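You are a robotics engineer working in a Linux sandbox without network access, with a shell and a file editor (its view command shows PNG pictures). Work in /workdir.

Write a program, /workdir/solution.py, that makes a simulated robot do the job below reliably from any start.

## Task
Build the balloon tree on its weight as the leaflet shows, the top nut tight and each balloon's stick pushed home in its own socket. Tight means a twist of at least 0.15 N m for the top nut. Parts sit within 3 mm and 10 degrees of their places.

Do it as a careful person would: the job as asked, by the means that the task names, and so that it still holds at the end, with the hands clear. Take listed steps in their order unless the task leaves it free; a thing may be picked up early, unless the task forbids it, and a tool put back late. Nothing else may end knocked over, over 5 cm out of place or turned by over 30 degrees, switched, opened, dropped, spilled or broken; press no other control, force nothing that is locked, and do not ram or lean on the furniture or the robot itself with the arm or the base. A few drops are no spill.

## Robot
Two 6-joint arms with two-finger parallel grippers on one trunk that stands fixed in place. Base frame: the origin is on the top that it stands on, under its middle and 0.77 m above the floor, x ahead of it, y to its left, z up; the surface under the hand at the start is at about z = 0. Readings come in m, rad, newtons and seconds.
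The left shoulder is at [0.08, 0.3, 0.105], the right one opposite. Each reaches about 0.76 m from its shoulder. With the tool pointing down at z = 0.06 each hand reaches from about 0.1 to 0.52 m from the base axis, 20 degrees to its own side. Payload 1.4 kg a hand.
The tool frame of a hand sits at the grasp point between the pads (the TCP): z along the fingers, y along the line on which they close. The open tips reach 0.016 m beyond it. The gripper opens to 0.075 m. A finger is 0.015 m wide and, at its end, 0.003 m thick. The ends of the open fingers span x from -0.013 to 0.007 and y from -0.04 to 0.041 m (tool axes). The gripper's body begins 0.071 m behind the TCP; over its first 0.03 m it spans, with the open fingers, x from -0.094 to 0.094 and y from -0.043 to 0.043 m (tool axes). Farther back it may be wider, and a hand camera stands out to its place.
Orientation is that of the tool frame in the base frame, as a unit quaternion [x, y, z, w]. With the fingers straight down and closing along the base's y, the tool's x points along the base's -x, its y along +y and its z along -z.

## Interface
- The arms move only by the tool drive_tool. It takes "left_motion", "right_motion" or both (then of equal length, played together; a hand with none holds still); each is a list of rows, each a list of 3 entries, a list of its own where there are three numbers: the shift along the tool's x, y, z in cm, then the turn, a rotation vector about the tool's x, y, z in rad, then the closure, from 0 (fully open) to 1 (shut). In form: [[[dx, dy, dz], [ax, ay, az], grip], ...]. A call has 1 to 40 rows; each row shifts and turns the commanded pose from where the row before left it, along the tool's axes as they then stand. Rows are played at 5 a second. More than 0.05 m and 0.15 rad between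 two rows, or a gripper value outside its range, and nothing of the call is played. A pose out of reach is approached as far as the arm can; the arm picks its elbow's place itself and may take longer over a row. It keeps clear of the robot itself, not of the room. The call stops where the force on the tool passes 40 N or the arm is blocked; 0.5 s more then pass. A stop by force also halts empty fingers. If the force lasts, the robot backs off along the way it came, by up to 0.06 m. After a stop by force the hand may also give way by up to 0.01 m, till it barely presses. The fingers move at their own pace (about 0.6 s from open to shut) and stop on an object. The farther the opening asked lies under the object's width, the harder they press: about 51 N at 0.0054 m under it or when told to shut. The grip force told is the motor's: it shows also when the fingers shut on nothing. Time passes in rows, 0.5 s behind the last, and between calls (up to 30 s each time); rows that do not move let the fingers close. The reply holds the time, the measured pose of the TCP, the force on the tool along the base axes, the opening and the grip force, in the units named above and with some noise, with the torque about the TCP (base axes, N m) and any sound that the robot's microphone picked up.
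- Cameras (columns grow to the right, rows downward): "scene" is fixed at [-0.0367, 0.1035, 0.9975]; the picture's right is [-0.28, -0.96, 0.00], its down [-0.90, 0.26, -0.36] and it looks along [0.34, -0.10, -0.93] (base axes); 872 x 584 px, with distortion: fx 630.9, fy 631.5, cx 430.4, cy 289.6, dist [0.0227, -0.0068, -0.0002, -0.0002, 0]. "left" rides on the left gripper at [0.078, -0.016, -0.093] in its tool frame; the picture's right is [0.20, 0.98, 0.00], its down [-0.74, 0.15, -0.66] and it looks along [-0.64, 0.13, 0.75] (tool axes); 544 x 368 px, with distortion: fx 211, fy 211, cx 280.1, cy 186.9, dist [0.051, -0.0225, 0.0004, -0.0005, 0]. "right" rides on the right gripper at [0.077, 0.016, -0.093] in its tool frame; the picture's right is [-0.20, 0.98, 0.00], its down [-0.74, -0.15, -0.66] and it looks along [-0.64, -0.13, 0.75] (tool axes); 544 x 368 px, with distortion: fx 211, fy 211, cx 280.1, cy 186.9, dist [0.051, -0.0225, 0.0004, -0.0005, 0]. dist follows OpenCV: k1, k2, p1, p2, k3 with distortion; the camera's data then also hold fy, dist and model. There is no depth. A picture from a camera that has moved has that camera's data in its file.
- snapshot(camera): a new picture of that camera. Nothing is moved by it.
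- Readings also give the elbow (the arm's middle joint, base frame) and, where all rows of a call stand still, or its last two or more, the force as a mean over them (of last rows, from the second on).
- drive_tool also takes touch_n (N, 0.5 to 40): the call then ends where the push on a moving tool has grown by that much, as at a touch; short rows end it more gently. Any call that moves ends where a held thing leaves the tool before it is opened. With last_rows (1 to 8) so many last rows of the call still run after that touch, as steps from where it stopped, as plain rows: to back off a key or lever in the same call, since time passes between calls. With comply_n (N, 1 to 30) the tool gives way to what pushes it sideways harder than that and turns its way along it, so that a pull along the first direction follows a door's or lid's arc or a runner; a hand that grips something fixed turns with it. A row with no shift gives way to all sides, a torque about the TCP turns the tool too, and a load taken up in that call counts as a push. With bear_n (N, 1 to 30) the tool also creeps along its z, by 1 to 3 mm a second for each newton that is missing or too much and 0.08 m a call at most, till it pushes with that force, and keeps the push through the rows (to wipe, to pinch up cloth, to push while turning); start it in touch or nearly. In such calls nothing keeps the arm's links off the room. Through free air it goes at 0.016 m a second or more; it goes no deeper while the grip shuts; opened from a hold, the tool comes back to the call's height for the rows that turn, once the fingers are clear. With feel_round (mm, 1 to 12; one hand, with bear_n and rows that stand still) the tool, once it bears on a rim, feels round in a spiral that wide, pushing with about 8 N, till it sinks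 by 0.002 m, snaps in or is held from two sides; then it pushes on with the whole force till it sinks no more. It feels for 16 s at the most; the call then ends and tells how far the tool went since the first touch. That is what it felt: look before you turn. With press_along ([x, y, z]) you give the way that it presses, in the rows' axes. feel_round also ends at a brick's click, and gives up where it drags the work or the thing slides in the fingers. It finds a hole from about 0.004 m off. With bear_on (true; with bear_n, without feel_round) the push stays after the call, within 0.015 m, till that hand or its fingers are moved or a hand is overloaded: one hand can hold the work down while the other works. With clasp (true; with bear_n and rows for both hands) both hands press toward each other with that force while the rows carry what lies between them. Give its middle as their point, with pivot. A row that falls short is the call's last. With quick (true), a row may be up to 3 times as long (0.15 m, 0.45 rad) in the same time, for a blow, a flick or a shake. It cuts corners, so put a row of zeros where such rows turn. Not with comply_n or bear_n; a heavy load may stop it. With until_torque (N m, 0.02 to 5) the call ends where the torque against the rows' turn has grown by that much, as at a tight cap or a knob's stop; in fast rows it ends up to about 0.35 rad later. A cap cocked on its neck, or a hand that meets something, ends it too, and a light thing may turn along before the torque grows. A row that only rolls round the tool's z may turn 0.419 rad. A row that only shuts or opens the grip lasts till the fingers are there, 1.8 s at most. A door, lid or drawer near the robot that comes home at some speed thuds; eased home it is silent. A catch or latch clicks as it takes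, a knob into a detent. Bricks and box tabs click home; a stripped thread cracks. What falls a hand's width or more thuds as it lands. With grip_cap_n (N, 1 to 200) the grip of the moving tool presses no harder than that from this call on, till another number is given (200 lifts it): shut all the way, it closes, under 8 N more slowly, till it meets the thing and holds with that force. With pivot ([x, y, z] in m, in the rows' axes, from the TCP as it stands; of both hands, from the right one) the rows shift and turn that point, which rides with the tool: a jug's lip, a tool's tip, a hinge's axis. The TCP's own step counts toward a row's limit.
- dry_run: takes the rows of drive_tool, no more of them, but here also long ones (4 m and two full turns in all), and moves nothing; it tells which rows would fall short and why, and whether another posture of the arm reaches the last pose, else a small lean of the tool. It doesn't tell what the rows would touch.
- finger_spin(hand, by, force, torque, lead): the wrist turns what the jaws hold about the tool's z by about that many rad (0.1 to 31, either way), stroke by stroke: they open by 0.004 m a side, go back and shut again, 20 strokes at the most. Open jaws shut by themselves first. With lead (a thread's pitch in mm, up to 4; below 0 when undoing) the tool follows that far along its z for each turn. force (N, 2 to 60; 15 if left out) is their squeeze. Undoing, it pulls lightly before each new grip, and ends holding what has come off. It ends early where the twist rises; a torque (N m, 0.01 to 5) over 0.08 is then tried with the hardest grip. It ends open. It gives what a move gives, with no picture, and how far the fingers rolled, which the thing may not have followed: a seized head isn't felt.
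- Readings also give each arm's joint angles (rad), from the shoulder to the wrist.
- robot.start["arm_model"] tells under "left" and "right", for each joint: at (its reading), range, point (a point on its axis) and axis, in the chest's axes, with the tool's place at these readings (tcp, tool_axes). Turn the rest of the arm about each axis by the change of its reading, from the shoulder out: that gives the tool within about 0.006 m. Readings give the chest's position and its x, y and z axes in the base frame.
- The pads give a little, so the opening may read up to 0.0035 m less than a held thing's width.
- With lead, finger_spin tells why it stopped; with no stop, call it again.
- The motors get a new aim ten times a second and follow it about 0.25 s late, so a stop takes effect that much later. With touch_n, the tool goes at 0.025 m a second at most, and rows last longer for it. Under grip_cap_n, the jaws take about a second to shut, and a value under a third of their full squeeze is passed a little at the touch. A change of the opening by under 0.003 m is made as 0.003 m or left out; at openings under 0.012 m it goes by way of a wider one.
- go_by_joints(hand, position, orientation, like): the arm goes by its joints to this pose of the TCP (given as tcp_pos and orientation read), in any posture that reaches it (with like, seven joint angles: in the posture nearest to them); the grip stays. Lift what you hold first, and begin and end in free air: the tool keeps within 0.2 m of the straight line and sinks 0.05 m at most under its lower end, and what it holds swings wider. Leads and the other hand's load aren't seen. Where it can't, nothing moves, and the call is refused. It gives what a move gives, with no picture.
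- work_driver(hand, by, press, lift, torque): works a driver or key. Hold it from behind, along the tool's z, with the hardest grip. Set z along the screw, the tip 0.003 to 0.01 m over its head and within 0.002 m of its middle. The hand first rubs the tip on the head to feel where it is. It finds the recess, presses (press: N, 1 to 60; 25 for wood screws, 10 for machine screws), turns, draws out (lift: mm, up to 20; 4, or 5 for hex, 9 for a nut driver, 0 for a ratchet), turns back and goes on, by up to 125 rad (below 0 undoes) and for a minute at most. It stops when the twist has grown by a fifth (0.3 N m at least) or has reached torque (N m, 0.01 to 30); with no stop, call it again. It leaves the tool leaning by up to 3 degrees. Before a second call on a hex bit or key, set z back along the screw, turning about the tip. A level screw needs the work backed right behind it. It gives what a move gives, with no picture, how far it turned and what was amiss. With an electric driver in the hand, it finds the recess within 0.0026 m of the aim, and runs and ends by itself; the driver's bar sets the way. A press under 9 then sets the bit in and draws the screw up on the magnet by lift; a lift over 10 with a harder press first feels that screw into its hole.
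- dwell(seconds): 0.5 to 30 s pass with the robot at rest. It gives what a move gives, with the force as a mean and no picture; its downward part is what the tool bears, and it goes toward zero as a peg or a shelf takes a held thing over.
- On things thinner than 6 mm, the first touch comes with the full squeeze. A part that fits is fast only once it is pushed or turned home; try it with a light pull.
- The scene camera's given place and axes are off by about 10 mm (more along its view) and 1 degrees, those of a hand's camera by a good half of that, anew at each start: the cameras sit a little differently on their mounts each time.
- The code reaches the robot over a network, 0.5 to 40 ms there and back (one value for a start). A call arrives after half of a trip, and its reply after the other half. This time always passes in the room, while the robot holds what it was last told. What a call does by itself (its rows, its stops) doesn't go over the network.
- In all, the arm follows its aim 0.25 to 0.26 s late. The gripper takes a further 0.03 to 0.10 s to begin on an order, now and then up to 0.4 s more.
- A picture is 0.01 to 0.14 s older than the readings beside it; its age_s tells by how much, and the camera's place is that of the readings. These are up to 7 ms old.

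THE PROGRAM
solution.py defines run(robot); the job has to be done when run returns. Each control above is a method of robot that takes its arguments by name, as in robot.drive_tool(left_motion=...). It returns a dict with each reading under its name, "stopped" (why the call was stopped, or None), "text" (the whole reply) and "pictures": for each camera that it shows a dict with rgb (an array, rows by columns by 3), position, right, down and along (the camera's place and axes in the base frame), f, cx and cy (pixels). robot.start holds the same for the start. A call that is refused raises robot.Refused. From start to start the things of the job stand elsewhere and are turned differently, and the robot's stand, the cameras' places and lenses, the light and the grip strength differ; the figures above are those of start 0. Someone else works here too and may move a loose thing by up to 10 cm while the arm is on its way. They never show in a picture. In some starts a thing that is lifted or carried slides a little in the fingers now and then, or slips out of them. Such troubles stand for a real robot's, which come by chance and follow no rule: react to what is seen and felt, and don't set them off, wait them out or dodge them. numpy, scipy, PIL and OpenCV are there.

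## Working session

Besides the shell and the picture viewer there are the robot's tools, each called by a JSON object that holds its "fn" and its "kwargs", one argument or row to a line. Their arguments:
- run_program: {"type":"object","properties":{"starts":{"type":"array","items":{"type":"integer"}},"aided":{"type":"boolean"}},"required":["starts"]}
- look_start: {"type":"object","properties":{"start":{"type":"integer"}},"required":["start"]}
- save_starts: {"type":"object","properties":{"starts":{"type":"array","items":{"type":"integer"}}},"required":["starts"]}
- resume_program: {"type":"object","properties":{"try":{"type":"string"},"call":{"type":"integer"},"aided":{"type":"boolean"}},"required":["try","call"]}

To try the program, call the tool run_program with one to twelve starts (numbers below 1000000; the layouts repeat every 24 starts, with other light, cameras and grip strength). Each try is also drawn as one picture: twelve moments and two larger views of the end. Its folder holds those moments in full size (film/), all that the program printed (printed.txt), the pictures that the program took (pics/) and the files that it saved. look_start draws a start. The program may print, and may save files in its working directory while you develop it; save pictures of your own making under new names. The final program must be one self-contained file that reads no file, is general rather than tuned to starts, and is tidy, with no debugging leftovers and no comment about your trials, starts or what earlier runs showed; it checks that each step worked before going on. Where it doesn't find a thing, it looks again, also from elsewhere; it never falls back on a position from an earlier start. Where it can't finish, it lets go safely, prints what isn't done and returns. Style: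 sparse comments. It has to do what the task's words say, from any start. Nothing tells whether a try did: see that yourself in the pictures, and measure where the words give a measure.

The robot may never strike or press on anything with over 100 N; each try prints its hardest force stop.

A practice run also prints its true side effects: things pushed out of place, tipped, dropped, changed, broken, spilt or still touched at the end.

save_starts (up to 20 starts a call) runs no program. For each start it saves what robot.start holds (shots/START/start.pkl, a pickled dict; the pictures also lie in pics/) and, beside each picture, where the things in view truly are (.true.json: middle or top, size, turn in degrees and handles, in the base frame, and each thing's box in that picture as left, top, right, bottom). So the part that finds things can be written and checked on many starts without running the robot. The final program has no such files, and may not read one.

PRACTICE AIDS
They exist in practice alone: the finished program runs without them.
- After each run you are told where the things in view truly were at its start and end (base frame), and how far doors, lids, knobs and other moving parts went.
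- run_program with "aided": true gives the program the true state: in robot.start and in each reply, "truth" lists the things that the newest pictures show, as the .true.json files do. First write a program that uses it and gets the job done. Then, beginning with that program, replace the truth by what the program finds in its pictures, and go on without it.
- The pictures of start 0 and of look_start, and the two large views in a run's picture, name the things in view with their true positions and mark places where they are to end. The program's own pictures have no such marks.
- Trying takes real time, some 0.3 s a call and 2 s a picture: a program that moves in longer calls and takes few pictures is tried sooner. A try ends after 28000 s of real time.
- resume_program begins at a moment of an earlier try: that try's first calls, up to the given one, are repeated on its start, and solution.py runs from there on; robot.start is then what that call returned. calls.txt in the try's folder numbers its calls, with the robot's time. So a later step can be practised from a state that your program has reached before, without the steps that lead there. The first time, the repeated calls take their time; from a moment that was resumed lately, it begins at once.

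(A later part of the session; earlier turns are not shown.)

```bash
cd /workdir && cat src/d_sight.py src/e_world.py src/n_run.py
```

```text
# ---------------------------------------------------------------- pictures

HANDS = ('left', 'right')


def camera_pose(picture):
    return pose(frame(picture['along'], picture['right']), picture['position'])


class Shot:
    """One picture; C is the camera's pose and bodies are the (shape, pose) pairs of the robot."""

    def __init__(self, camera, picture, stance):
        self.camera, self.stance = camera, stance
        self.rgb = np.ascontiguousarray(picture['rgb'][..., :3], np.uint8)
        self.gain, self.codes = np.float32([1, 1, 1]) / 255, None
        self.f = np.array([picture['f'], picture.get('fy', picture['f'])])
        self.centre = np.array([picture['cx'], picture['cy']])
        self.k = np.array(picture.get('dist', np.zeros(5)), float)
        self.size = np.array(self.rgb.shape[1::-1])
        self.C, self.bodies = camera_pose(picture), []
        self.slack = np.zeros(12)

    def project(self, P):
        """Pixels, depths and whether the points lie within the picture."""
        Q = (P - self.C[:3, 3]) @ self.C[:3, :3]
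        depth = np.maximum(Q[..., 2], 1e-4)
        x, y = Q[..., 0] / depth, Q[..., 1] / depth
        r2 = x * x + y * y
        r = np.minimum(r2, 2.8)
        k1, k2, p1, p2, k3 = self.k
        scale = 1 + r * (k1 + r * (k2 + r * k3))
        uv = np.stack([x * scale + 2 * p1 * x * y + p2 * (r + 2 * x * x),
                       y * scale + 2 * p2 * x * y + p1 * (r + 2 * y * y)], -1) * self.f + self.centre
        return uv, depth, (depth > 0.015) & (r2 < 2.8) & ((uv > 2) & (uv < self.size - 3)).all(-1)

    def colours(self, uv):
        flat = np.clip(uv, -9, 9999).reshape(-1, 2).astype(np.float32)
        rows = np.zeros((len(flat) // 1024 + 1, 1024, 2), np.float32)
        rows.reshape(-1, 2)[:len(flat)] = flat
        out = cv2.remap(self.rgb, rows, None, cv2.INTER_LINEAR, borderMode=cv2.BORDER_REPLICATE)
        return out.reshape(-1, 3)[:len(flat)].reshape(uv.shape[:-1] + (3,)) * self.gain

    def blank(self, bodies, afresh=False):
        """Mark the pixels that the bodies cover as telling nothing."""
        if afresh or self.codes is None:
            self.codes = colour_code(self.rgb * self.gain)
            bodies = self.bodies + bodies
        for shape, T in bodies:
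            for *_, corners in shape.solids:
                uv, depth, _ = self.project(apply(T, corners))
                if depth.min() > 0.01:
                    hull = cv2.convexHull(np.clip(uv, -5000, 5000).round().astype(np.int32))
                    cv2.fillConvexPoly(self.codes, hull, -1)
                    cv2.polylines(self.codes, [hull], True, -1, 3)

    def look_up(self, P):
        """Colour codes at the points; -1 where they can't be seen."""
        uv, _, inside = self.project(P)
        u, v = np.moveaxis((uv * inside[..., None] + 0.5).astype(np.int32), -1, 0)
        return np.where(inside, self.codes[v, u], -1)

    def hidden(self, P, bodies):
        out = np.zeros(len(P), bool)
        for shape, T in bodies:
            R, p = T[:3, :3], T[:3, 3]
            i = np.flatnonzero(~out)
            out[i] = shape.hides((self.C[:3, 3] - p) @ R, (P[i] - p) @ R)
        return out

    def in_front(self, shape, T, bodies):
        """Those bodies that might hide part of the shape."""
        if not bodies:
            return []
        eye = self.C[:3, 3]
        to = apply(T, shape.middle) - eye
        others = np.array([apply(B, s.middle) for s, B in bodies]) - eye
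        radii = np.array([s.radius for s, _ in bodies])
        spread = np.arcsin(np.minimum(radii / norm(others), 1)) + np.arcsin(min(shape.radius / norm(to), 1))
        near = ((angle(others, to) < spread) | (norm(others) < radii)) & (norm(others) - radii < norm(to) + shape.radius)
        return [b for b, k in zip(bodies, near) if k]


class Edges:
    """The visible edges of one shape in one shot, and where the picture has them."""

    def __init__(self, shot, shape, T, bodies, spacing=2.5):
        self.shot, self.shape = shot, shape
        eye = (shot.C[:3, 3] - T[:3, 3]) @ T[:3, :3]
        i, outward, rim = shape.contour(eye)
        P = apply(T, shape.P[i])
        uv, depth, inside = shot.project(P)
        along = shot.project(P + shape.T[i] @ T[:3, :3].T * 1e-4)[0] - uv
        pixels = norm(along) * 1e4 * shape.length[i]
        keep = inside & (np.diff(np.r_[0, np.cumsum(np.minimum(pixels / spacing, 1)) // 1]) > 0)
        keep[keep] = ~shape.hides(eye, shape.P[i[keep]])
        keep[keep] = ~shot.hidden(P[keep], shot.in_front(shape, T, bodies))
        self.i, self.rim = i[keep], rim[keep]
        aside = shot.project(P[keep] + outward[keep] @ T[:3, :3].T * 1e-4)[0] - uv[keep]
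        self.side = np.sign(along[keep, 0] * aside[:, 1] - along[keep, 1] * aside[:, 0] + 1e-12)
        self.count = len(self.i)

    def place(self, T):
        """Project the samples; W tells how far each moves across its edge for a twist of the shape."""
        shot, shape = self.shot, self.shape
        P = apply(T, shape.P[self.i])
        moved, depth, _ = shot.project(P + 1e-5 * np.vstack([np.zeros(3), np.eye(3)])[:, None])
        self.uv, self.scale = moved[0], shot.f[0] / depth[0]
        J = (moved[1:] - moved[0]) * 1e5
        along = unit(np.einsum('nk,knc->nc', shape.T[self.i] @ T[:3, :3].T, J))
        self.normal = np.c_[-along[:, 1], along[:, 0]] * self.side[:, None]
        g = np.einsum('knc,nc->nk', J, self.normal)
        self.W = np.hstack([g, np.cross(P, g)])
        arms = P - np.average(P, 0, shape.slop[self.i] ** 2)
        self.bent = np.cross(arms, g) / np.sqrt(np.average(norm(arms) ** 2, 0, shape.slop[self.i] ** 2) + 1e-6)

    def search(self, reach):
        """Look across each edge, up to reach pixels, for the step in colour that suits it best."""
        shape, n = self.shape, self.count
        reach = np.clip(reach + 2 * shape.slop[self.i] * self.scale, 2, 40)
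        step = np.maximum(reach / 16, 0.5)
        half = int(np.ceil((reach / step).max())) + 6
        t = np.arange(-half, half + 1) * step[:, None]
        line = self.uv[:, None] + t[..., None] * self.normal[:, None]
        beside = self.normal[:, None, ::-1] * [0.9, -0.9]
        rgb = self.shot.colours(np.stack([line - beside, line, line + beside])).mean(0)
        paint = PAINT_TABLE[shape.paint[self.i, None], colour_code(rgb)]
        slope = np.sqrt(np.sum((rgb[:, 2:] - rgb[:, :-2]) ** 2, -1))
        slope = (slope[:, :-2] + 2 * slope[:, 1:-1] + slope[:, 2:]) / 4
        a, b, c = slope[:, 3:-5], slope[:, 4:-4], slope[:, 5:-3]
        sums = np.cumsum(np.c_[np.zeros(n), paint], 1)
        mean = (sums[:, 4:] - sums[:, :-4]) / 4
        inner, outer = mean[:, :-9], mean[:, 9:]
        suits = np.where(self.rim[:, None], (0.15 + inner) * (1.1 - 0.7 * outer), 0.1 + 0.4 * (inner + outer))
        t = t[:, 6:-6]
        score = ((b >= a) & (b > c)) * b * b / (b * b + 0.05 ** 2) * suits * np.exp(-2 * (t / reach[:, None]) ** 2)
        score[np.abs(t) > reach[:, None]] = 0
        k = (np.arange(n), score.argmax(1))
        a, b, c = a[k], b[k], c[k]
        self.r = t[k] + step * np.clip((a - c) / np.minimum(2 * (a - 2 * b + c), -1e-9), -0.5, 0.5)
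        self.strength = b * b / (b * b + 0.05 ** 2) * np.minimum(suits[k] / 0.5, 1) * (score[k] > 0)
        self.trust = self.strength * score[k] / (score.sum(1) + 1e-9)
        self.sigma = np.sqrt(0.45 ** 2 + (shape.slop[self.i] * self.scale) ** 2 + (0.1 * reach) ** 2)

    def equations(self, wobble=8e-5):
        """Normal equations for a twist of the shape, allowing for bloom and for model error."""
        w = self.trust / self.sigma ** 2 / (1 + (self.r / (1.5 * self.sigma)) ** 2) ** 1.5
        w *= min(1, (60 / max(self.trust.sum(), 1)) ** 0.5) * 0.6
        slop = np.maximum(0.8 * self.shape.slop[self.i, None], wobble)
        J = np.c_[self.W, self.rim * (0.3 + 0.3 * self.shape.slop[self.i] * self.scale), self.W[:, :3] * slop, self.bent * slop]
        H, b = J.T @ (J * w[:, None]), J.T @ (w * self.r)
        K = H[:6, 6:] @ np.linalg.inv(H[6:, 6:] + np.eye(7))
        return H[:6, :6] - K @ H[6:, :6], b[:6] - K @ b[6:]

    def agreement(self):
        """The share of the edges that the picture bears out."""
        return np.sum(self.strength * np.exp(-0.25 * (self.r / self.sigma) ** 2)) / max(self.count, 1)


def adjoint(T):
    """Maps a twist in the axes of T to a twist about the base's origin."""
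    R, p = T[:3, :3], T[:3, 3]
    return np.block([[R, np.cross(p, R.T).T], [np.zeros((3, 3)), R]])


# ---------------------------------------------------------------- estimate of robot and things

LINK_MASS = ((0, (0, 0, 0)), (1.3, (0, 0, 0.14)), (1.0, (-0.055, 0, 0.125)), (0.45, (-0.05, 0, 0.05)),
             (0.35, (0, 0, 0.005)), (0.65, (-0.035, 0, -0.08)))
JOINT_AXIS = (2, 1, 1, 1, 0, 2)
FLEX = np.array([0.0006, 0.0014, 0.005, 0.014, 0.013])
BACKLASH = np.array([0.0036, 0.0006, 0.0005, 0.0007, 0.0017, 0.002])


def read_joints(hand, reading):
    """The joint angles, made finer by the reading of the tool's pose."""
    q = np.delete(reading[hand + '_joint angles'], 2)
    T = fk(hand, q)
    R = Rotation.from_quat(reading[hand + '_orientation']).as_matrix()
    weight = np.repeat([7.0, 1.0], 3)
    J = jacobian(hand, q) * weight[:, None]
    miss = np.r_[reading[hand + '_tcp_pos'] - T[:3, 3], rlog(R @ T[:3, :3].T)] * weight
    return q + np.linalg.solve(J.T @ J + np.eye(6), J.T @ miss)


def joint_twists(hand, frames):
    axes = np.array([F[:3, k] for F, k in zip(frames, JOINT_AXIS)])
    if hand == 'left':
        axes *= np.array([-1, 1, 1, 1, -1, -1])[:, None]
    points = np.array([F[:3, 3] for F in frames[:5] + frames[4:5]])
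    return np.vstack([np.cross(points, axes).T, axes.T])


def gravity_torque(hand, q):
    frames = links(hand, q)
    loads = [np.r_[0, 0, -9.81 * m, np.cross(apply(F, c), [0, 0, -9.81 * m])] for F, (m, c) in zip(frames, LINK_MASS)]
    return np.sum(np.cumsum(loads[::-1], 0)[::-1] * joint_twists(hand, frames).T, 1)


def finger_poses(tool, gap):
    return [tool @ side @ pose(None, [0, gap / 2, 0]) for side in (np.eye(4), MIRROR)]


class Stance:
    """One arm's readings: joint angles, the way each joint last went, and the opening."""

    def __init__(self, hand, q, way, gap):
        self.q, self.way, self.gap = np.array(q), np.array(way), gap
        self.terms = np.hstack([np.eye(6), np.eye(6), np.diag(gravity_torque(hand, q))[:, 1:], -np.diag(way)])


class Thing:
    def __init__(self, kind, T, at):
        self.kind, self.shape, self.T, self.at = kind, SHAPES[kind], T, at
        self.parent, self.seen, self.agreement, self.worth, self.sure = None, 0, 0, 0, False


class World:
    """A Gaussian estimate of the arms' errors, the cameras' places and the things' poses."""

    DRIFT = 0.001
    PLAY = 0.0006

    def __init__(self, start):
        self.cov, self.things = np.zeros((0, 0)), []
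        self.mount, self.mount_at, self.error, self.error_at, self.foot, self.foot_at = {}, {}, {}, {}, {}, {}
        for hand in HANDS:
            tool = pose(Rotation.from_quat(start[hand + '_orientation']).as_matrix(), start[hand + '_tcp_pos'])
            self.mount[hand] = inv(tool) @ camera_pose(start['pictures'][hand])
            self.mount_at[hand] = self.grow([0.004, 0.004, 0.007] + [0.008] * 3)
            self.error[hand] = np.r_[np.zeros(12), FLEX, BACKLASH]
            self.error_at[hand] = self.grow(np.r_[0.013, 0.009, 0.009, [0.038] * 3, [0] * 6, 0.7 * FLEX, 0.4 * BACKLASH])
            self.foot[hand] = links(hand, np.zeros(6))[0] @ pose(ry(-0.019))
            self.foot_at[hand] = self.grow([0.012, 0.004, 0.004, 0.005, 0.012, 0.002])
        self.mount['scene'] = camera_pose(start['pictures']['scene'])
        self.mount_at['scene'] = self.grow([0.01, 0.01, 0.02] + [0.02] * 3)
        # The errors go together so that the fingertips lie within some millimetres of their readings.
        frames = self.frames({hand: Stance(hand, read_joints(hand, start), np.zeros(6), 0) for hand in HANDS})
        J = np.vstack([(adjoint(inv(frames[hand][0][-1])) @ frames[hand][1])[:3, :-12] for hand in HANDS])
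        self.cov -= self.cov @ J.T @ np.linalg.solve(J @ self.cov @ J.T + 0.004 ** 2 * np.eye(6), J @ self.cov)

    def grow(self, sigma):
        n = len(self.cov)
        self.cov = np.pad(self.cov, (0, len(sigma)))
        self.cov[n:, n:] = np.diag(np.square(sigma))
        return slice(n, len(self.cov))

    def add(self, kind, T, sigma):
        self.things.append(Thing(kind, T, self.grow(sigma)))
        return self.things[-1]

    def reset(self, thing, parent, T, cov):
        """Forget what was known of the thing's pose."""
        thing.parent, thing.T = parent, T
        self.cov[thing.at, :] = self.cov[:, thing.at] = 0
        self.cov[thing.at, thing.at] = cov

    def loosen(self, thing, cov):
        self.cov[thing.at, thing.at] += cov

    def wander(self, hand, distance):
        """The part of an arm's error that no model catches changes as the posture does."""
        keep, at = np.exp(-distance ** 2), np.arange(6, 12) + self.error_at[hand].start
        self.error[hand][6:12] *= keep
        self.cov[at] *= keep
        self.cov[:, at] *= keep
        self.cov[at, at] += self.DRIFT ** 2 * (1 - keep ** 2)

    def stand(self, hand):
        """Takes poses from the arm's own frame to where they truly are."""
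        return self.foot[hand] @ mirrored(hand, pose(None, -BASE))

    def true_q(self, hand, stance):
        return stance.q + stance.terms @ self.error[hand]

    def frames(self, stances, slack=np.zeros(12)):
        """Link frames of both arms, and how the tools move with the unknowns (the last 12 are play)."""
        out = {None: ([np.eye(4)], np.zeros((6, len(self.cov) + 12)))}
        for k, hand in enumerate(HANDS):
            frames = list(self.stand(hand) @ links(hand, self.true_q(hand, stances[hand]) + slack[6 * k:6 * k + 6]))
            A = np.zeros((6, len(self.cov) + 12))
            A[:, self.foot_at[hand]] = adjoint(self.foot[hand])
            J = joint_twists(hand, frames)
            A[:, self.error_at[hand]] = J @ stances[hand].terms
            A[:, len(self.cov) + 6 * k:][:, :6] = J
            out[hand] = frames, A
        return out

    def locate(self, thing, frames):
        if isinstance(thing.parent, Thing):
            P, A = self.locate(thing.parent, frames)
        else:
            P, A = frames[thing.parent][0][-1], frames[thing.parent][1]
        T, A = P @ thing.T, A.copy()
        A[:, thing.at] += adjoint(T)
        return T, A

    def attach(self, thing, parent, stances):
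        """Let the thing ride on a hand or on another thing from now on (None: it stays put)."""
        frames, n = self.frames(stances), len(self.cov)
        T, before = self.locate(thing, frames)
        thing.parent, thing.T = parent, np.eye(4)
        thing.T = inv(self.locate(thing, frames)[0]) @ T
        F = np.eye(n)
        F[thing.at] += (adjoint(inv(T)) @ (before - self.locate(thing, frames)[1]))[:, :n]
        self.cov = F @ self.cov @ F.T

    def aim(self, shot):
        frames = self.frames(shot.stance, shot.slack)
        (*_, tool), A = frames[shot.camera if shot.camera in HANDS else None]
        shot.C, A = tool @ self.mount[shot.camera], A.copy()
        A[:, self.mount_at[shot.camera]] += adjoint(shot.C)
        shot.bodies, shot.fingers = [], []
        for hand in HANDS:
            arm = frames[hand][0]
            pads = finger_poses(arm[5], shot.stance[hand].gap)
            shot.bodies += [(FINGER, T) for T in pads] + [(PALM, arm[5])]
            shot.bodies += list(zip(LINKS, arm))[:5 if hand == shot.camera else 6]
            if hand == shot.camera:
                shot.fingers = pads
        return frames, A

    def memo(self):
        return self.cov.copy(), dict(self.mount), dict(self.error), dict(self.foot), [thing.T for thing in self.things]

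    def recall(self, memo):
        self.cov, self.mount, self.error, self.foot = (part.copy() for part in memo[:4])
        for thing, T in zip(self.things, memo[4]):
            thing.T = T

    def nudge(self, dx):
        for camera, at in self.mount_at.items():
            self.mount[camera] = self.mount[camera] @ twist(dx[at])
        for hand, at in self.error_at.items():
            self.error[hand] = self.error[hand] + dx[at]
            self.foot[hand] = self.foot[hand] @ twist(dx[self.foot_at[hand]])
        for thing in self.things:
            thing.T = thing.T @ twist(dx[thing.at])

    def absorb(self, shots, things, play=PLAY, rounds=7, fingers=False, reach=36):
        """Fit the estimate to the edges of the things in the shots."""
        n = len(self.cov)
        x, cov, play_cov = np.zeros(n), self.cov, np.eye(12) * play ** 2
        edges, first = {}, {}
        for shot in shots:
            shot.slack = np.zeros(12)
        for turn in range(rounds):
            H, b, backs = np.zeros((n, n)), np.zeros(n), []
            for shot in shots:
                frames, camera = self.aim(shot)
                placed = {thing: self.locate(thing, frames) for thing in self.things}
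                targets = [(thing, thing.shape) + placed[thing] for thing in things]
                if fingers:
                    targets += [(k, FINGER, T, frames[shot.camera][1]) for k, T in enumerate(shot.fingers)]
                Hs, bs = np.zeros((n + 12, n + 12)), np.zeros(n + 12)
                for key, shape, T, A in targets:
                    if turn % 3 == 0:
                        bodies = shot.bodies + [(other.shape, at[0]) for other, at in placed.items()]
                        edges[shot, key] = Edges(shot, shape, T, [body for body in bodies if body[1] is not T])
                    e = edges[shot, key]
                    if e.count < 6:
                        continue
                    A = A - camera
                    e.place(T)
                    if (shot, key) not in first:
                        first[shot, key] = A[:, :n] @ self.cov @ A[:, :n].T + A[:, n:] @ play_cov @ A[:, n:].T
                    spread = np.sqrt(np.sum(e.W @ first[shot, key] * e.W, 1))
                    e.search(1.5 + np.minimum(3 * spread, reach) * max(0, 1 - turn / (rounds - 1.5)) ** 2)
                    H6, b6 = e.equations()
                    Hs += A.T @ H6 @ A
                    bs += A.T @ b6
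                K = np.linalg.inv(Hs[n:, n:] + np.eye(12) / play ** 2)
                rest = bs[n:] - shot.slack / play ** 2
                H += Hs[:n, :n] - Hs[:n, n:] @ K @ Hs[n:, :n]
                b += bs[:n] - Hs[:n, n:] @ K @ rest
                backs.append((K @ rest, K @ Hs[n:, :n]))
            cov = np.linalg.solve(np.eye(n) + self.cov @ H, self.cov)
            dx = cov @ (b + H @ x) - x
            x += dx
            self.nudge(dx)
            for shot, (own, linked) in zip(shots, backs):
                shot.slack = shot.slack + own - linked @ dx
        self.cov = (cov + cov.T) / 2
        for shot in shots:
            self.aim(shot)
        return {key: e for key, e in edges.items() if e.count >= 6}


def run(robot):
    job = Builder(robot)
    try:
        job.survey()
    except (Setback, robot.Refused) as trouble:
        print('Setback:', trouble)
    else:
        job.build()
    job.stand_down()
    print('Not done: %s.' % ', '.join(job.undone()) if job.undone() else 'The balloon tree is built.')
```

```bash
cd /workdir && cat src/c_models.py; cat t102.py; cat x.py
```

```text
def ring_probes(shape, x, y):
    for s in np.linspace(-0.9, 0.9, 6):
        for k in (1, -1):
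            shape.probe([[k * (x + 0.02), s * y, 0], [s * x, k * (y + 0.02), 0]], EZ, 'wood')


def slab_shape(x, y, z):
    s = Shape(0.008).solid(brick((-x, x), (-y, y), (0, z)), 'grey', probes=0)
    s.probe(brick(np.linspace(-1, 1, 6) * (x - 0.008), np.linspace(-1, 1, 6) * (y - 0.008), [z]), EZ, 'grey')
    ring_probes(s, x, y)
    return s.done(2)


def leaflet_shape():
    side = ((-0.0965, 0), (0.054, 0.265), (0.057, 0.265), (-0.0935, 0))
    s = Shape(0.008).solid([[x, y, z] for x in (-0.21, 0.21) for y, z in side], 'white', 1e-3, False, probes=0)
    s.solid([[x, y, z] for x in (-0.2, 0.2) for y, z in ((-0.09, 0), (0.0965, 0), (0.056, 0.26))])
    for x in np.linspace(-0.2, 0.2, 9):
        s.probe([[x, -0.0965 + 0.568 * z, z] for z in (0.006, 0.02, 0.06)], -EY, 'white')
        s.probe([[x, -0.105, 0], [x, -0.125, 0]], EZ, 'wood')
    s.probe(brick((-0.24, -0.222, 0.222, 0.24), (-0.09, -0.07), [0]), EZ, 'wood')
    return s.done(1)


DECK, SHOULDER, ROD_TOP = 0.035, 0.116, 0.1276
BOW_HOLE = np.array([0, -0.048, DECK])


def weight_shape():
    s = Shape(0.005).solid(brick((-0.065, 0.065), (-0.07, 0.07), (0, DECK)), 'navy', probes=0)
    for x, side in ((0.0438, 1), (0.0565, -1), (-0.0438, -1), (-0.0565, 1)):
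        s.outline([[x, -side * 0.07, DECK], [x, side * 0.07, DECK]], EZ, 'gold', False)
    rows = np.linspace(-0.062, 0.062, 7)
    s.probe(brick((-0.034, -0.015, 0.015, 0.034), rows, [DECK]), EZ, 'navy')
    s.probe(brick((-0.05, 0.05), rows, [DECK]), EZ, 'gold')
    ring_probes(s, 0.065, 0.07)
    s.step = 0.002
    s.outline(circle(0.0035, 0, 12)[::-1] + BOW_HOLE, EZ, 'any')
    s.solid(np.vstack([square(0.0049, DECK - 0.001), square(0.0049, SHOULDER)]), 'any', probes=0)
    return s.solid(drum(0.004, SHOULDER - 0.001, 0.004, ROD_TOP, 12), 'any', 3e-4, probes=0).done(1)


SLEEVE, HUB, NUT = 0.0233, 0.0177, 0.034


def sleeve_shape():
    s = Shape(0.002).solid(drum(0.011, -SLEEVE / 2, 0.011, SLEEVE / 2), 'gold', probes=24)
    for turn in (0, PI):
        s.outline(circle(0.0075, SLEEVE / 2), EZ, 'gold', at=pose(rx(turn)))
    return s.done(0)


def socket_poses(azimuths, tilt, radius, z):
    return [pose(rz(np.radians(a))) @ pose(ry(np.radians(tilt)), [radius, 0, z]) for a in azimuths]


SOCKETS = {'hub4': socket_poses((45, 135, 225, 315), 50, 0.03175, 0.0216),
           'hub2': socket_poses((0, 180), 32, 0.0314, 0.0208)}


def hub_shape(sockets):
    s = Shape(0.002).solid(drum(0.014, 0, 0.014, HUB), 'white')
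    s.outline(square(0.00515, HUB), EZ, 'white')
    s.outline(square(0.00515, 0), EZ, 'white', at=pose(rx(PI)))
    for at in sockets:
        s.solid(drum(0.0071, -0.021, 0.0071, 0, 16), 'white', at=at, probes=10)
        s.outline(circle(0.0033, 0, 12), EZ, 'white', at=at)
    return s.done(len(sockets))


def nut_shape():
    s = Shape(0.002).solid(drum(0.0127, -NUT / 2, 0.0127, NUT / 2), 'rose', 2e-4, probes=24)
    s.outline(circle(0.0032, NUT / 2, 12), EZ, 'rose')
    return s.outline(circle(0.0042, NUT / 2, 12), EZ, 'rose', at=pose(rx(PI))).done(0)


PEG = 0.0125


def bow_shape():
    s = Shape(0.002).solid(np.vstack([square(0.014, 0), square(0.014, 0.0015)]), 'plain', probes=0)
    s.probe(brick(*[np.linspace(-0.011, 0.011, 4)] * 2, [0]), -EZ, 'white')
    s.solid(drum(0.003, -PEG, 0.003, 0.001, 12), 'plain', probes=0).probe([[0, 0, -0.011], [0, 0, -0.006]], -EZ, 'white')
    rings = ((0.015, 0.002), (0.02, 0.005), (0.019, 0.01), (0.0145, 0.019), (0.0065, 0.026))
    return s.solid(np.vstack([circle(r, z, 16) for r, z in rings]), 'red', 15e-4, False, probes=30).done(4)


HEART = np.array([[0, 69], [13, 80], [36, 103], [40.5, 112], [41, 124], [34, 133], [21, 138.5], [7, 134], [0, 122]]) / 1000
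BELLY = {'pink': 0.108, 'purple': 0.108, 'teal': 0.105, 'star': 0.093}
STICK = 0.0525


def inflated(seam, apex):
    rings = [np.insert(apex + (np.array(seam) - apex) * np.cos(a), 1, 0.016 * np.sin(a), axis=1)
             for a in np.radians([0, 30, -30, 60, -60, 85, -85])]
    return np.vstack(rings)


def balloon_shape(kind):
    s = Shape(0.002)
    s.solid(np.vstack([circle(0.0018, 0, 12), drum(0.003, 0.001, 0.003, STICK + 0.001, 12)]), 'white', 1e-4, False, probes=0)
    s.solid(np.vstack([circle(0.003, STICK, 12), drum(0.008, 0.061, 0.008, 0.07, 12)]), 'white', 3e-4, False, probes=0)
    s.probe(brick([0], [0], np.linspace(0.024, 0.064, 14)), 0 * EZ, 'white')
    s.step, apex = 0.004, np.array([0, BELLY[kind]])
    if kind == 'teal':
        lobes = [circle(0.04, 0, 20)[:, :2] + apex]
    elif kind == 'star':
        a = np.arange(10) * PI / 5
        rim = np.c_[np.sin(a), np.cos(a)] * np.tile([0.0415, 0.0258], 5)[:, None] + apex
        lobes = [[rim[k - 1], rim[k], rim[k + 1], apex] for k in range(0, 10, 2)]
    else:
        lobes = [HEART, HEART * [-1, 1]]
    for seam in lobes:
        s.solid(inflated(seam, apex), 'gold' if kind == 'star' else kind, 1e-3, False, probes=40 // len(lobes))
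    return s.done(2)


def finger_shape():
    """The finger on the tool's +y side, with its pad in the plane y = 0."""
    cuts = [np.array([[xp, 0, z], [xp, yp, z], [xm, 0, z], [xm, ym, z]]) / 1000 for z, xp, yp, xm, ym in (
        (15, 6, 2.8, -4.4, 2.8), (12, 6.8, 2.8, -7.6, 3), (-3, 6.8, 4.8, -20, 4), (-22, 6.8, 10.5, -33, 5),
        (-46, 6.8, 21, -50, 8), (-52, 9, 22, -92, 10), (-63, 13, 24, -92, 12))]
    s = Shape(0.003)
    for k in range(4):
        s.solid(np.vstack(cuts[k:k + 2]), 'grey', 15e-5, False)
    return s.solid(np.vstack(cuts[4:])).done()


def limb(*solids):
    s = Shape(1)
    for points in solids:
        s.solid(points)
    return s.done()


def axle(radius, half, centre=(0, 0, 0)):
    return apply(pose(rx(PI / 2), centre), drum(radius, -half, radius, half, 8))


BALLOONS = tuple(BELLY)
SHAPES = {'weight': weight_shape(), 'block': slab_shape(0.115, 0.125, 0.022), 'board': slab_shape(0.085, 0.115, 0.018),
          'leaflet': leaflet_shape(), 'sleeve': sleeve_shape(), 'nut': nut_shape(), 'bow': bow_shape(),
          **{kind: hub_shape(at) for kind, at in SOCKETS.items()}, **{kind: balloon_shape(kind) for kind in BALLOONS}}
FINGER = finger_shape()
PALM = limb(brick((-0.094, 0.012), (-0.048, 0.048), (-0.09, -0.063)))
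LINKS = [limb(drum(0.05, -0.105, 0.05, -0.04, 8), axle(0.042, 0.05, (0.02, 0, 0))),
         limb(brick((-0.03, 0.03), (-0.036, 0.036), (0, 0.264)), axle(0.04, 0.048, (0, 0, 0.264))),
         limb(brick((-0.09, 0.03), (-0.048, 0.048), (-0.03, 0.06)), brick((-0.087, -0.033), (-0.03, 0.03), (0.05, 0.245))),
         limb(axle(0.032, 0.036), brick((-0.092, -0.03), (-0.031, 0.031), (0, 0.105))),
         limb(drum(0.032, -0.03, 0.032, 0.04, 8)),
         limb(drum(0.032, -0.13, 0.032, -0.08, 8) - [0.044, 0, 0], brick((-0.02, 0.1), (-0.022, 0.022), (-0.135, -0.09)))]
"""bow peg fits: python t102.py from to"""
import sys
from t96 import *
from mont import mont
from off import zoomed
def bows():
    if os.path.exists('bows.pkl'): return pickle.load(open('bows.pkl','rb'))
    out=[]
    for run in sorted(os.path.basename(d) for p in ('040','041','042') for d in glob.glob('runs/%s_start*'%p)):
        L=open('runs/%s/log.txt'%run).read()
        for m in re.finditer(r'\nput (\w+) <bow> #(\d+).*\n(?:.*\n)*?\s*look #(\d+) ([lr+]*):',L):
            h,a,b=m.group(1),int(m.group(2)),int(m.group(3))
            ks=sorted([f.split('raw_')[1][:-4] for f in glob.glob('runs/%s/raw_*.pkl'%run) if a<int(f.split('raw_')[1][:-5])<=b],key=lambda k:int(k[:-1]))[-len(m.group(4).split('+')):]
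            rest=L[m.end():]; rest=rest[:rest.index('== ck')]; s=re.search(r'sink 0 1 -> True .*#(\d+)',rest)
            out.append((run,h,a,ks,s and int(s.group(1))))
    pickle.dump(out,open('bows.pkl','wb')); return out
def setup(run,h,a,ks,sunk):
    job=offline(run,a); shots=[raw(run,k) for k in ks]
    for t in job.world.things: t.shape=SHAPES[t.kind]
    for hh in HANDS:
        st=shots[-1].stance[hh]; job.arms[hh].q,job.arms[hh].way,job.arms[hh].gap=st.q,st.way,st.gap; job.world.wander(hh,1.5)
    job.robot=type('R',(),{'n':a,'log':[]})(); job.world.loosen(job.weight,NUDGED); prepare(job,shots)
    return job,shots
def error(job,run,h,sunk):
    if not sunk: return None
    m=[m for m in moves(run) if m['n']==sunk and m['h']==h][0]
    way=np.clip(m['w0']+(m['q']-m['q0'])/.002,-1,1)
    tool=job.world.stand(h)@fk(h,job.world.true_q(h,Stance(h,m['q'],way,0)))
    d=apply(tool@job.held(h).T,[0,0,-.009])-apply(job.weight.T,BOW_HOLE); d[2]=0
    return (d@tool[:3,:3]*1e3)
if __name__=='__main__':
    ims=[]; E=[]
    for case in bows()[int(sys.argv[1]):int(sys.argv[2])]:
        run,h,a,ks,sunk=case; job,shots=setup(*case); t=job.held(h)
        try: job.check_load(h,[],shots)
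        except Setback: print('LOST')
        e=error(job,run,h,sunk); T=job.where(t)
        print(run,a,desc(job.holding(h)),'%.2f'%t.agreement,None if e is None else e.round(1),flush=True)
        if e is not None: E.append(norm(e))
        for s in shots[:-1][:2]:
            job.world.aim(s); ed=Edges(s,t.shape,T,s.bodies); es=[]
            if ed.count>2: ed.place(T); ed.search(np.full(ed.count,1.5)); es=[ed]
            s.n=run[9:]+' '+s.n+(' %.1f'%norm(e) if e is not None else ''); ims.append(zoomed(s,es,apply(T,[0,0,-.004]),0.02,200))
    print('rms %.2f'%np.sqrt(np.mean(np.square(E))),np.sort(E).round(1)); mont(ims,8,'v/b%s.png'%sys.argv[1])
"""Dev harness: logging wrappers, checkpoints, resume."""
import dev,pickle,os,sys,glob,traceback,resource; from sol import *
import sol
from off import KIND,draw
T0=time.time()
U=np.array([1e3,1e3,1e3,57.3,57.3,57.3])
TROUBLE=[0,5]; WALL=[4800]; LOG=[None]; DEPTH=[0]; PICS=[True]
def say(*a):
    s='  '*DEPTH[0]+' '.join(str(x) for x in a)
    if LOG[0]: LOG[0].write(s+'\n'); LOG[0].flush()
    else: print(s)
dev.print=say
def now(job):
    r=job.robot
    return '#%d t%.0f'%(r.n,next((l[2]['t'] for l in r.log[::-1] if 't' in l[2]),0)) if r is not None and hasattr(r,'log') else ''
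def save(job,tag=None):
    r=job.robot
    if r.log and 't' not in r.log[-1][2]: job.call('dwell',seconds=.5)
    job.robot=None; tag=tag or 'ck%04d'%r.n
    job.rng=RNG.bit_generator.state; pickle.dump((r.n,job),open(tag+'.pkl','wb')); job.robot=r
    if r.log: open('ck.txt','a').write('%s %d %.3f %s\n'%(tag,r.n,r.log[-1][2]['t'],key(r.log[-1][2])))
def key(r): return ','.join('%.3f'%x for h in HANDS for x in r[h+'_tcp_pos'])
def offline(run,tag):
    if isinstance(tag,int): tag='ck%04d'%min((int(f[-8:-4]) for f in glob.glob('/workdir/runs/%s/ck[0-9]*.pkl'%run)),key=lambda n:abs(n-tag))
    return pickle.load(open('/workdir/runs/%s/%s.pkl'%(run,tag),'rb'))[1]
def resumed(robot):
    S=os.getcwd().split('_')[-1]; best=None; k=np.array(key(robot.start).split(','),float)
    for f in sorted(glob.glob('/workdir/runs/*_%s/ck.txt'%S)):
        for l in open(f):
            tag,n,t,kk=l.split(); d=abs(float(t)-robot.start['t'])/100+np.abs(np.array(kk.split(','),float)-k).max()
            if best is None or d<=best[0]: best=d,os.path.dirname(f)+'/'+tag+'.pkl'
    n,job=pickle.load(open(best[1],'rb')); job.robot=dev.Rec(robot,n); RNG.bit_generator.state=job.rng; say('resumed',best); return job
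def desc(g):
    z=(inv(g.spot)@g.G)[:3,2]; return '%s/a%d/z%.0f'%(g.name,np.degrees(np.arctan2(z[0],-z[2])),g.spot[2,3]*1e3)
def short(a):
    if isinstance(a,Thing): return a.kind
    if isinstance(a,Place): return '<%s>'%a.name
    if isinstance(a,Grasp): return desc(a)
    if isinstance(a,np.ndarray): return str((a[:3,3]*1e3).round().astype(int)) if a.shape==(4,4) else str(a.round(3)) if a.size<7 else '..'
    if isinstance(a,(list,tuple)): return '('+' '.join(map(short,a[:7]))+')'
    if isinstance(a,float): return '%.4g'%a
    if isinstance(a,(Shape,Shot)): return '.'
    return str(a)
def true(job,*kinds): return ' | '.join('%s %s y%s t%s'%(KIND[t['name']],[round(c*1e3) for c in t['centre']],t.get('yaw'),t.get('tilt')) for t in job.robot.truth or [] if KIND.get(t['name']) in kinds)
def wrap_method(name,enter=True,after=None):
    cls=next(c for c in Builder.__mro__ if name in vars(c)); f=vars(cls)[name]
    def g(s,*a,**k):
        t0=time.process_time(); head='%s %s'%(name,' '.join(map(short,a)))
        if enter: say(head,now(s))
        DEPTH[0]+=1
        try: r=f(s,*a,**k)
        except Setback as e:
            if not getattr(e,'told',0): e.told=1; say('!! %s (in %s) %s'%(e,name,now(s)))
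            raise
        finally: DEPTH[0]-=1
        if after: say(('  -> ' if enter else head+' -> ')+after(s,r,*a),'' if enter else now(s),'cpu%.0f'%(time.process_time()-t0) if time.process_time()-t0>3 else '')
        return r
    setattr(cls,name,g)
def arm(s,h): a=s.arms[h]; return 'gap%.1f F%s'%(a.gap*1e3,a.force.round().astype(int))
def rel(s,h,place,S): return 'rel%s %s'%((untwist(inv(s.site(place)@S)@s.where(s.held(h)))*U).round(1),arm(s,h))
for n in 'survey stand_weight take hand_over set_down screw_nut recover take_stock tour examine inspect look_over stand_down brace'.split(): wrap_method(n)
wrap_method('put',True,lambda s,r,h,p:'off %s TRUE %s'%((untwist(inv(s.site(p))@s.where(s.placed[p]))*U).round(1),true(s,p.kind,'weight')))
wrap_method('best_stand',False,lambda s,r:'%s yaw %d from %s yaw %d, %s'%(short(r),np.degrees(heading(r[:3,0])),short(s.weight.T),np.degrees(heading(s.weight.T[:3,0])),np.round(max(s.debug[0])[2][::-1],2)))
wrap_method('choose',False,lambda s,r,*a:short(r)+' spin'*s.any_spin+' effort'*(s.tries>20))
wrap_method('locate',False,lambda s,r,b:'%s %s'%(r,short(b.T)))
wrap_method('gather',False,lambda s,r,*a:' '.join('%s%s/t%d/%.2f'%(t.kind,short(t.T),np.degrees(angle(t.T[:3,2],EZ)),t.worth) for t in r)+' missing %s'%s.missing())
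wrap_method('line_up',False,lambda s,r,h,p,S,c:rel(s,h,p,S))
wrap_method('sink',False,lambda s,r,h,p,S,up,j:'%s %s'%(r,rel(s,h,p,S)))
_fi=Builder.feel_in
def feel_in(s,h,p,S,mouth):
    tr=[]; _o=s.offset
    def off(t,p,S,*a):
        D=inv(s.site(p)@S)@s.where(t); b=apply(D,[0,0,t.shape.corners[:,2].min()]); tr.append('%.1f,%.1f,%.1f'%(b[0]*1e3,b[1]*1e3,(D[2,3]-mouth)*1e3)); return _o(t,p,S,*a)
    s.offset=off
    try: r=_fi(s,h,p,S,mouth)
    finally: del s.offset
    say('feel_in',r,' '.join(tr),arm(s,h),now(s)); return r
Builder.feel_in=feel_in
wrap_method('slide_home',False,lambda s,r,h,p,S,c:'%s %s'%(r,rel(s,h,p,S)))
_do=Handler.draw_out
def draw_out(s,h,foot,depth):
    n=s.robot.n; T=s.tool(h); r=_do(s,h,foot,depth); say('draw_out',r,'steps',s.robot.n-n,((apply(s.tool(h),foot)-apply(T,foot))*1e3).round(1),arm(s,h),now(s)); return r
Handler.draw_out=draw_out
_sf=Rig.set_free_gap
def set_free_gap(s,h,gap):
    n=s.robot.n; T=s.tool(h)
    try: _sf(s,h,gap)
    except Setback as e: say('!! %s (in set_free_gap) %s'%(e,now(s))); e.told=1; raise
    if s.robot.n>n+1: say('backed off',h,((s.tool(h)-T)[:3,3]*1e3).round(),now(s))
Rig.set_free_gap=set_free_gap
_rx=Rig.relax
def relax(s,h):
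    q={k:a.q for k,a in s.arms.items()}; _rx(s,h); d=[np.abs(a.q-q[k]).max() for k,a in s.arms.items()]
    if max(d)>.012: say('relax moved',h,np.round(d,3),now(s))
Rig.relax=relax
_ft=Handler.fetch
def fetch(s,h,t,g,T):
    _ft(s,h,t,g,T); say('fetched block %d/%.2f board %d/%.2f'%(s.block.seen,s.block.agreement,s.board.seen,s.board.agreement))
Handler.fetch=fetch
wrap_method('grip',False,lambda s,r,h,t,*a:arm(s,h))
wrap_method('tighten',False,lambda s,r,h,idle:'%s Mz %s'%(r,[l[2][h+'_wrist_torque'][2] for l in s.robot.log[-12:]]))
wrap_method('turn_nut',False,lambda s,r,*a:'%.2f'%r)
_cl=Handler.check_load
def check_load(s,h,*a):
    t=s.held(h); T=t.T
    try: _cl(s,h,*a)
    finally: say('load',t.kind,'moved',(untwist(t.T@inv(T))*U).round(1),arm(s,h))
Handler.check_load=check_load
_study=Watcher.study
def study(s,shots,things):
    if s.robot is None: return _study(s,shots,things)
    lost=_study(s,shots,things); shown=list(dict.fromkeys([*things,*s.tree(),*lost]))
    if shots and shots[0].camera!='scene' or lost:
        say('look #%d %s:'%(s.robot.n,'+'.join(x.camera[0] for x in shots)),' '.join('%s %d/%.2f%s'%(t.kind,t.seen,t.agreement,'!'*(t in lost)) for t in shown if t.seen and (t in things or t in lost or t is s.weight or t.agreement<.15 and t.seen>40)))
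    for x in shots if PICS[0] and len(shots)<5 else []:
        if x.camera=='scene' and not lost: continue
        es=[]; B=s.bodies(HANDS)+[(t.shape,s.where(t)) for t in s.world.things if t.parent in HANDS]
        for t in shown:
            T=s.where(t); e=Edges(x,t.shape,T,x.bodies+[b for b in B if norm(b[1]-T).max()>1e-9])
            if e.count>2: e.place(T); e.search(np.full(e.count,1.5)); es.append(e)
        cv2.imwrite('look_%s.jpg'%x.n,draw(x,es,2 if x.camera!='scene' else 1.25))
    return lost
Watcher.study=study
_snap=Rig.snap
def snap(s,c):
    x=_snap(s,c); x.n='%d%s'%(s.robot.n,c[0])
    pickle.dump((x.n,c,x.stance,x.f,x.centre,x.k,x.gain,cv2.imencode('.png',x.rgb,[cv2.IMWRITE_PNG_COMPRESSION,1])[1]),open('raw_%s.pkl'%x.n,'wb')); return x
def raw(run,n):
    n,c,st,f,ce,k,gain,png=pickle.load(open('/workdir/runs/%s/raw_%s.pkl'%(run,n),'rb'))
    x=Shot(c,dict(rgb=cv2.imdecode(png,1),f=f[0],fy=f[1],cx=ce[0],cy=ce[1],dist=k,along=EZ,right=EX,position=0*EZ),st); x.gain,x.n=gain,n; return x
_play=Rig.play
def play(s,h,aims,**o):
    a=s.arms[h]; q0,a0,w0,n0=a.q,a.aim,a.way,s.robot.n; r=_play(s,h,aims,**o)
    pickle.dump(dict(n=s.robot.n,n0=n0,h=h,q0=q0,a0=a0,w0=w0,aims=np.array(aims),q=a.q,F=a.force,M=r[h+'_wrist_torque'],gap=a.gap,t=r['t'],by=[f.name for f in traceback.extract_stack(limit=9) if 'sol.py' in f.filename][::-1],truth=r.get('truth') if len(aims)>999 else None),open('moves.pkl','ab')); return r
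Rig.play=play
def moves(run):
    f=open('/workdir/runs/%s/moves.pkl'%run,'rb'); out=[]
    while True:
        try: out.append(pickle.load(f))
        except EOFError: return out
Rig.snap=snap
_adv=Builder.advance
def advance(s):
    save(s); say('== ck',now(s),'cpu %.0f wall %.0f'%(time.process_time(),time.time()-T0))
    if time.time()-T0>WALL[0]: raise RuntimeError('out of wall time')
    return _adv(s)
Builder.advance=advance
_rec=Builder.recover
def recover(s):
    TROUBLE[0]+=1
    if TROUBLE[0]>TROUBLE[1]: raise RuntimeError('too many setbacks')
    s.in_trouble=True; save(s); s.in_trouble=False; say('== ck (trouble)',now(s)); return _rec(s)
Builder.recover=recover
def shot_of(run,n,cam):
    import json; f='/workdir/runs/%s/pics/%03d_%s'%(run,n,cam); p=json.load(open(f+'.json')); p['rgb']=cv2.imread(f+'.png')[...,::-1]; return p
def full(robot,steps=None):
    LOG[0]=open('log.txt','w'); job=None
    try:
        if robot.start['t']>0: job=resumed(robot)
        else: job=Builder(dev.Rec(robot)); job.survey()
        if steps: steps(job)
        else:
            if getattr(job,'in_trouble',False): job.recover()
            job.build(); job.stand_down()
        print('undone',job.undone(),now(job),'cpu %.0f'%time.process_time(),'rss %d'%(resource.getrusage(0).ru_maxrss/1024))
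    except Exception:
        print(''.join(traceback.format_exc().splitlines(True)[-3:])); say(traceback.format_exc())
        if job: save(job,'crash')
```

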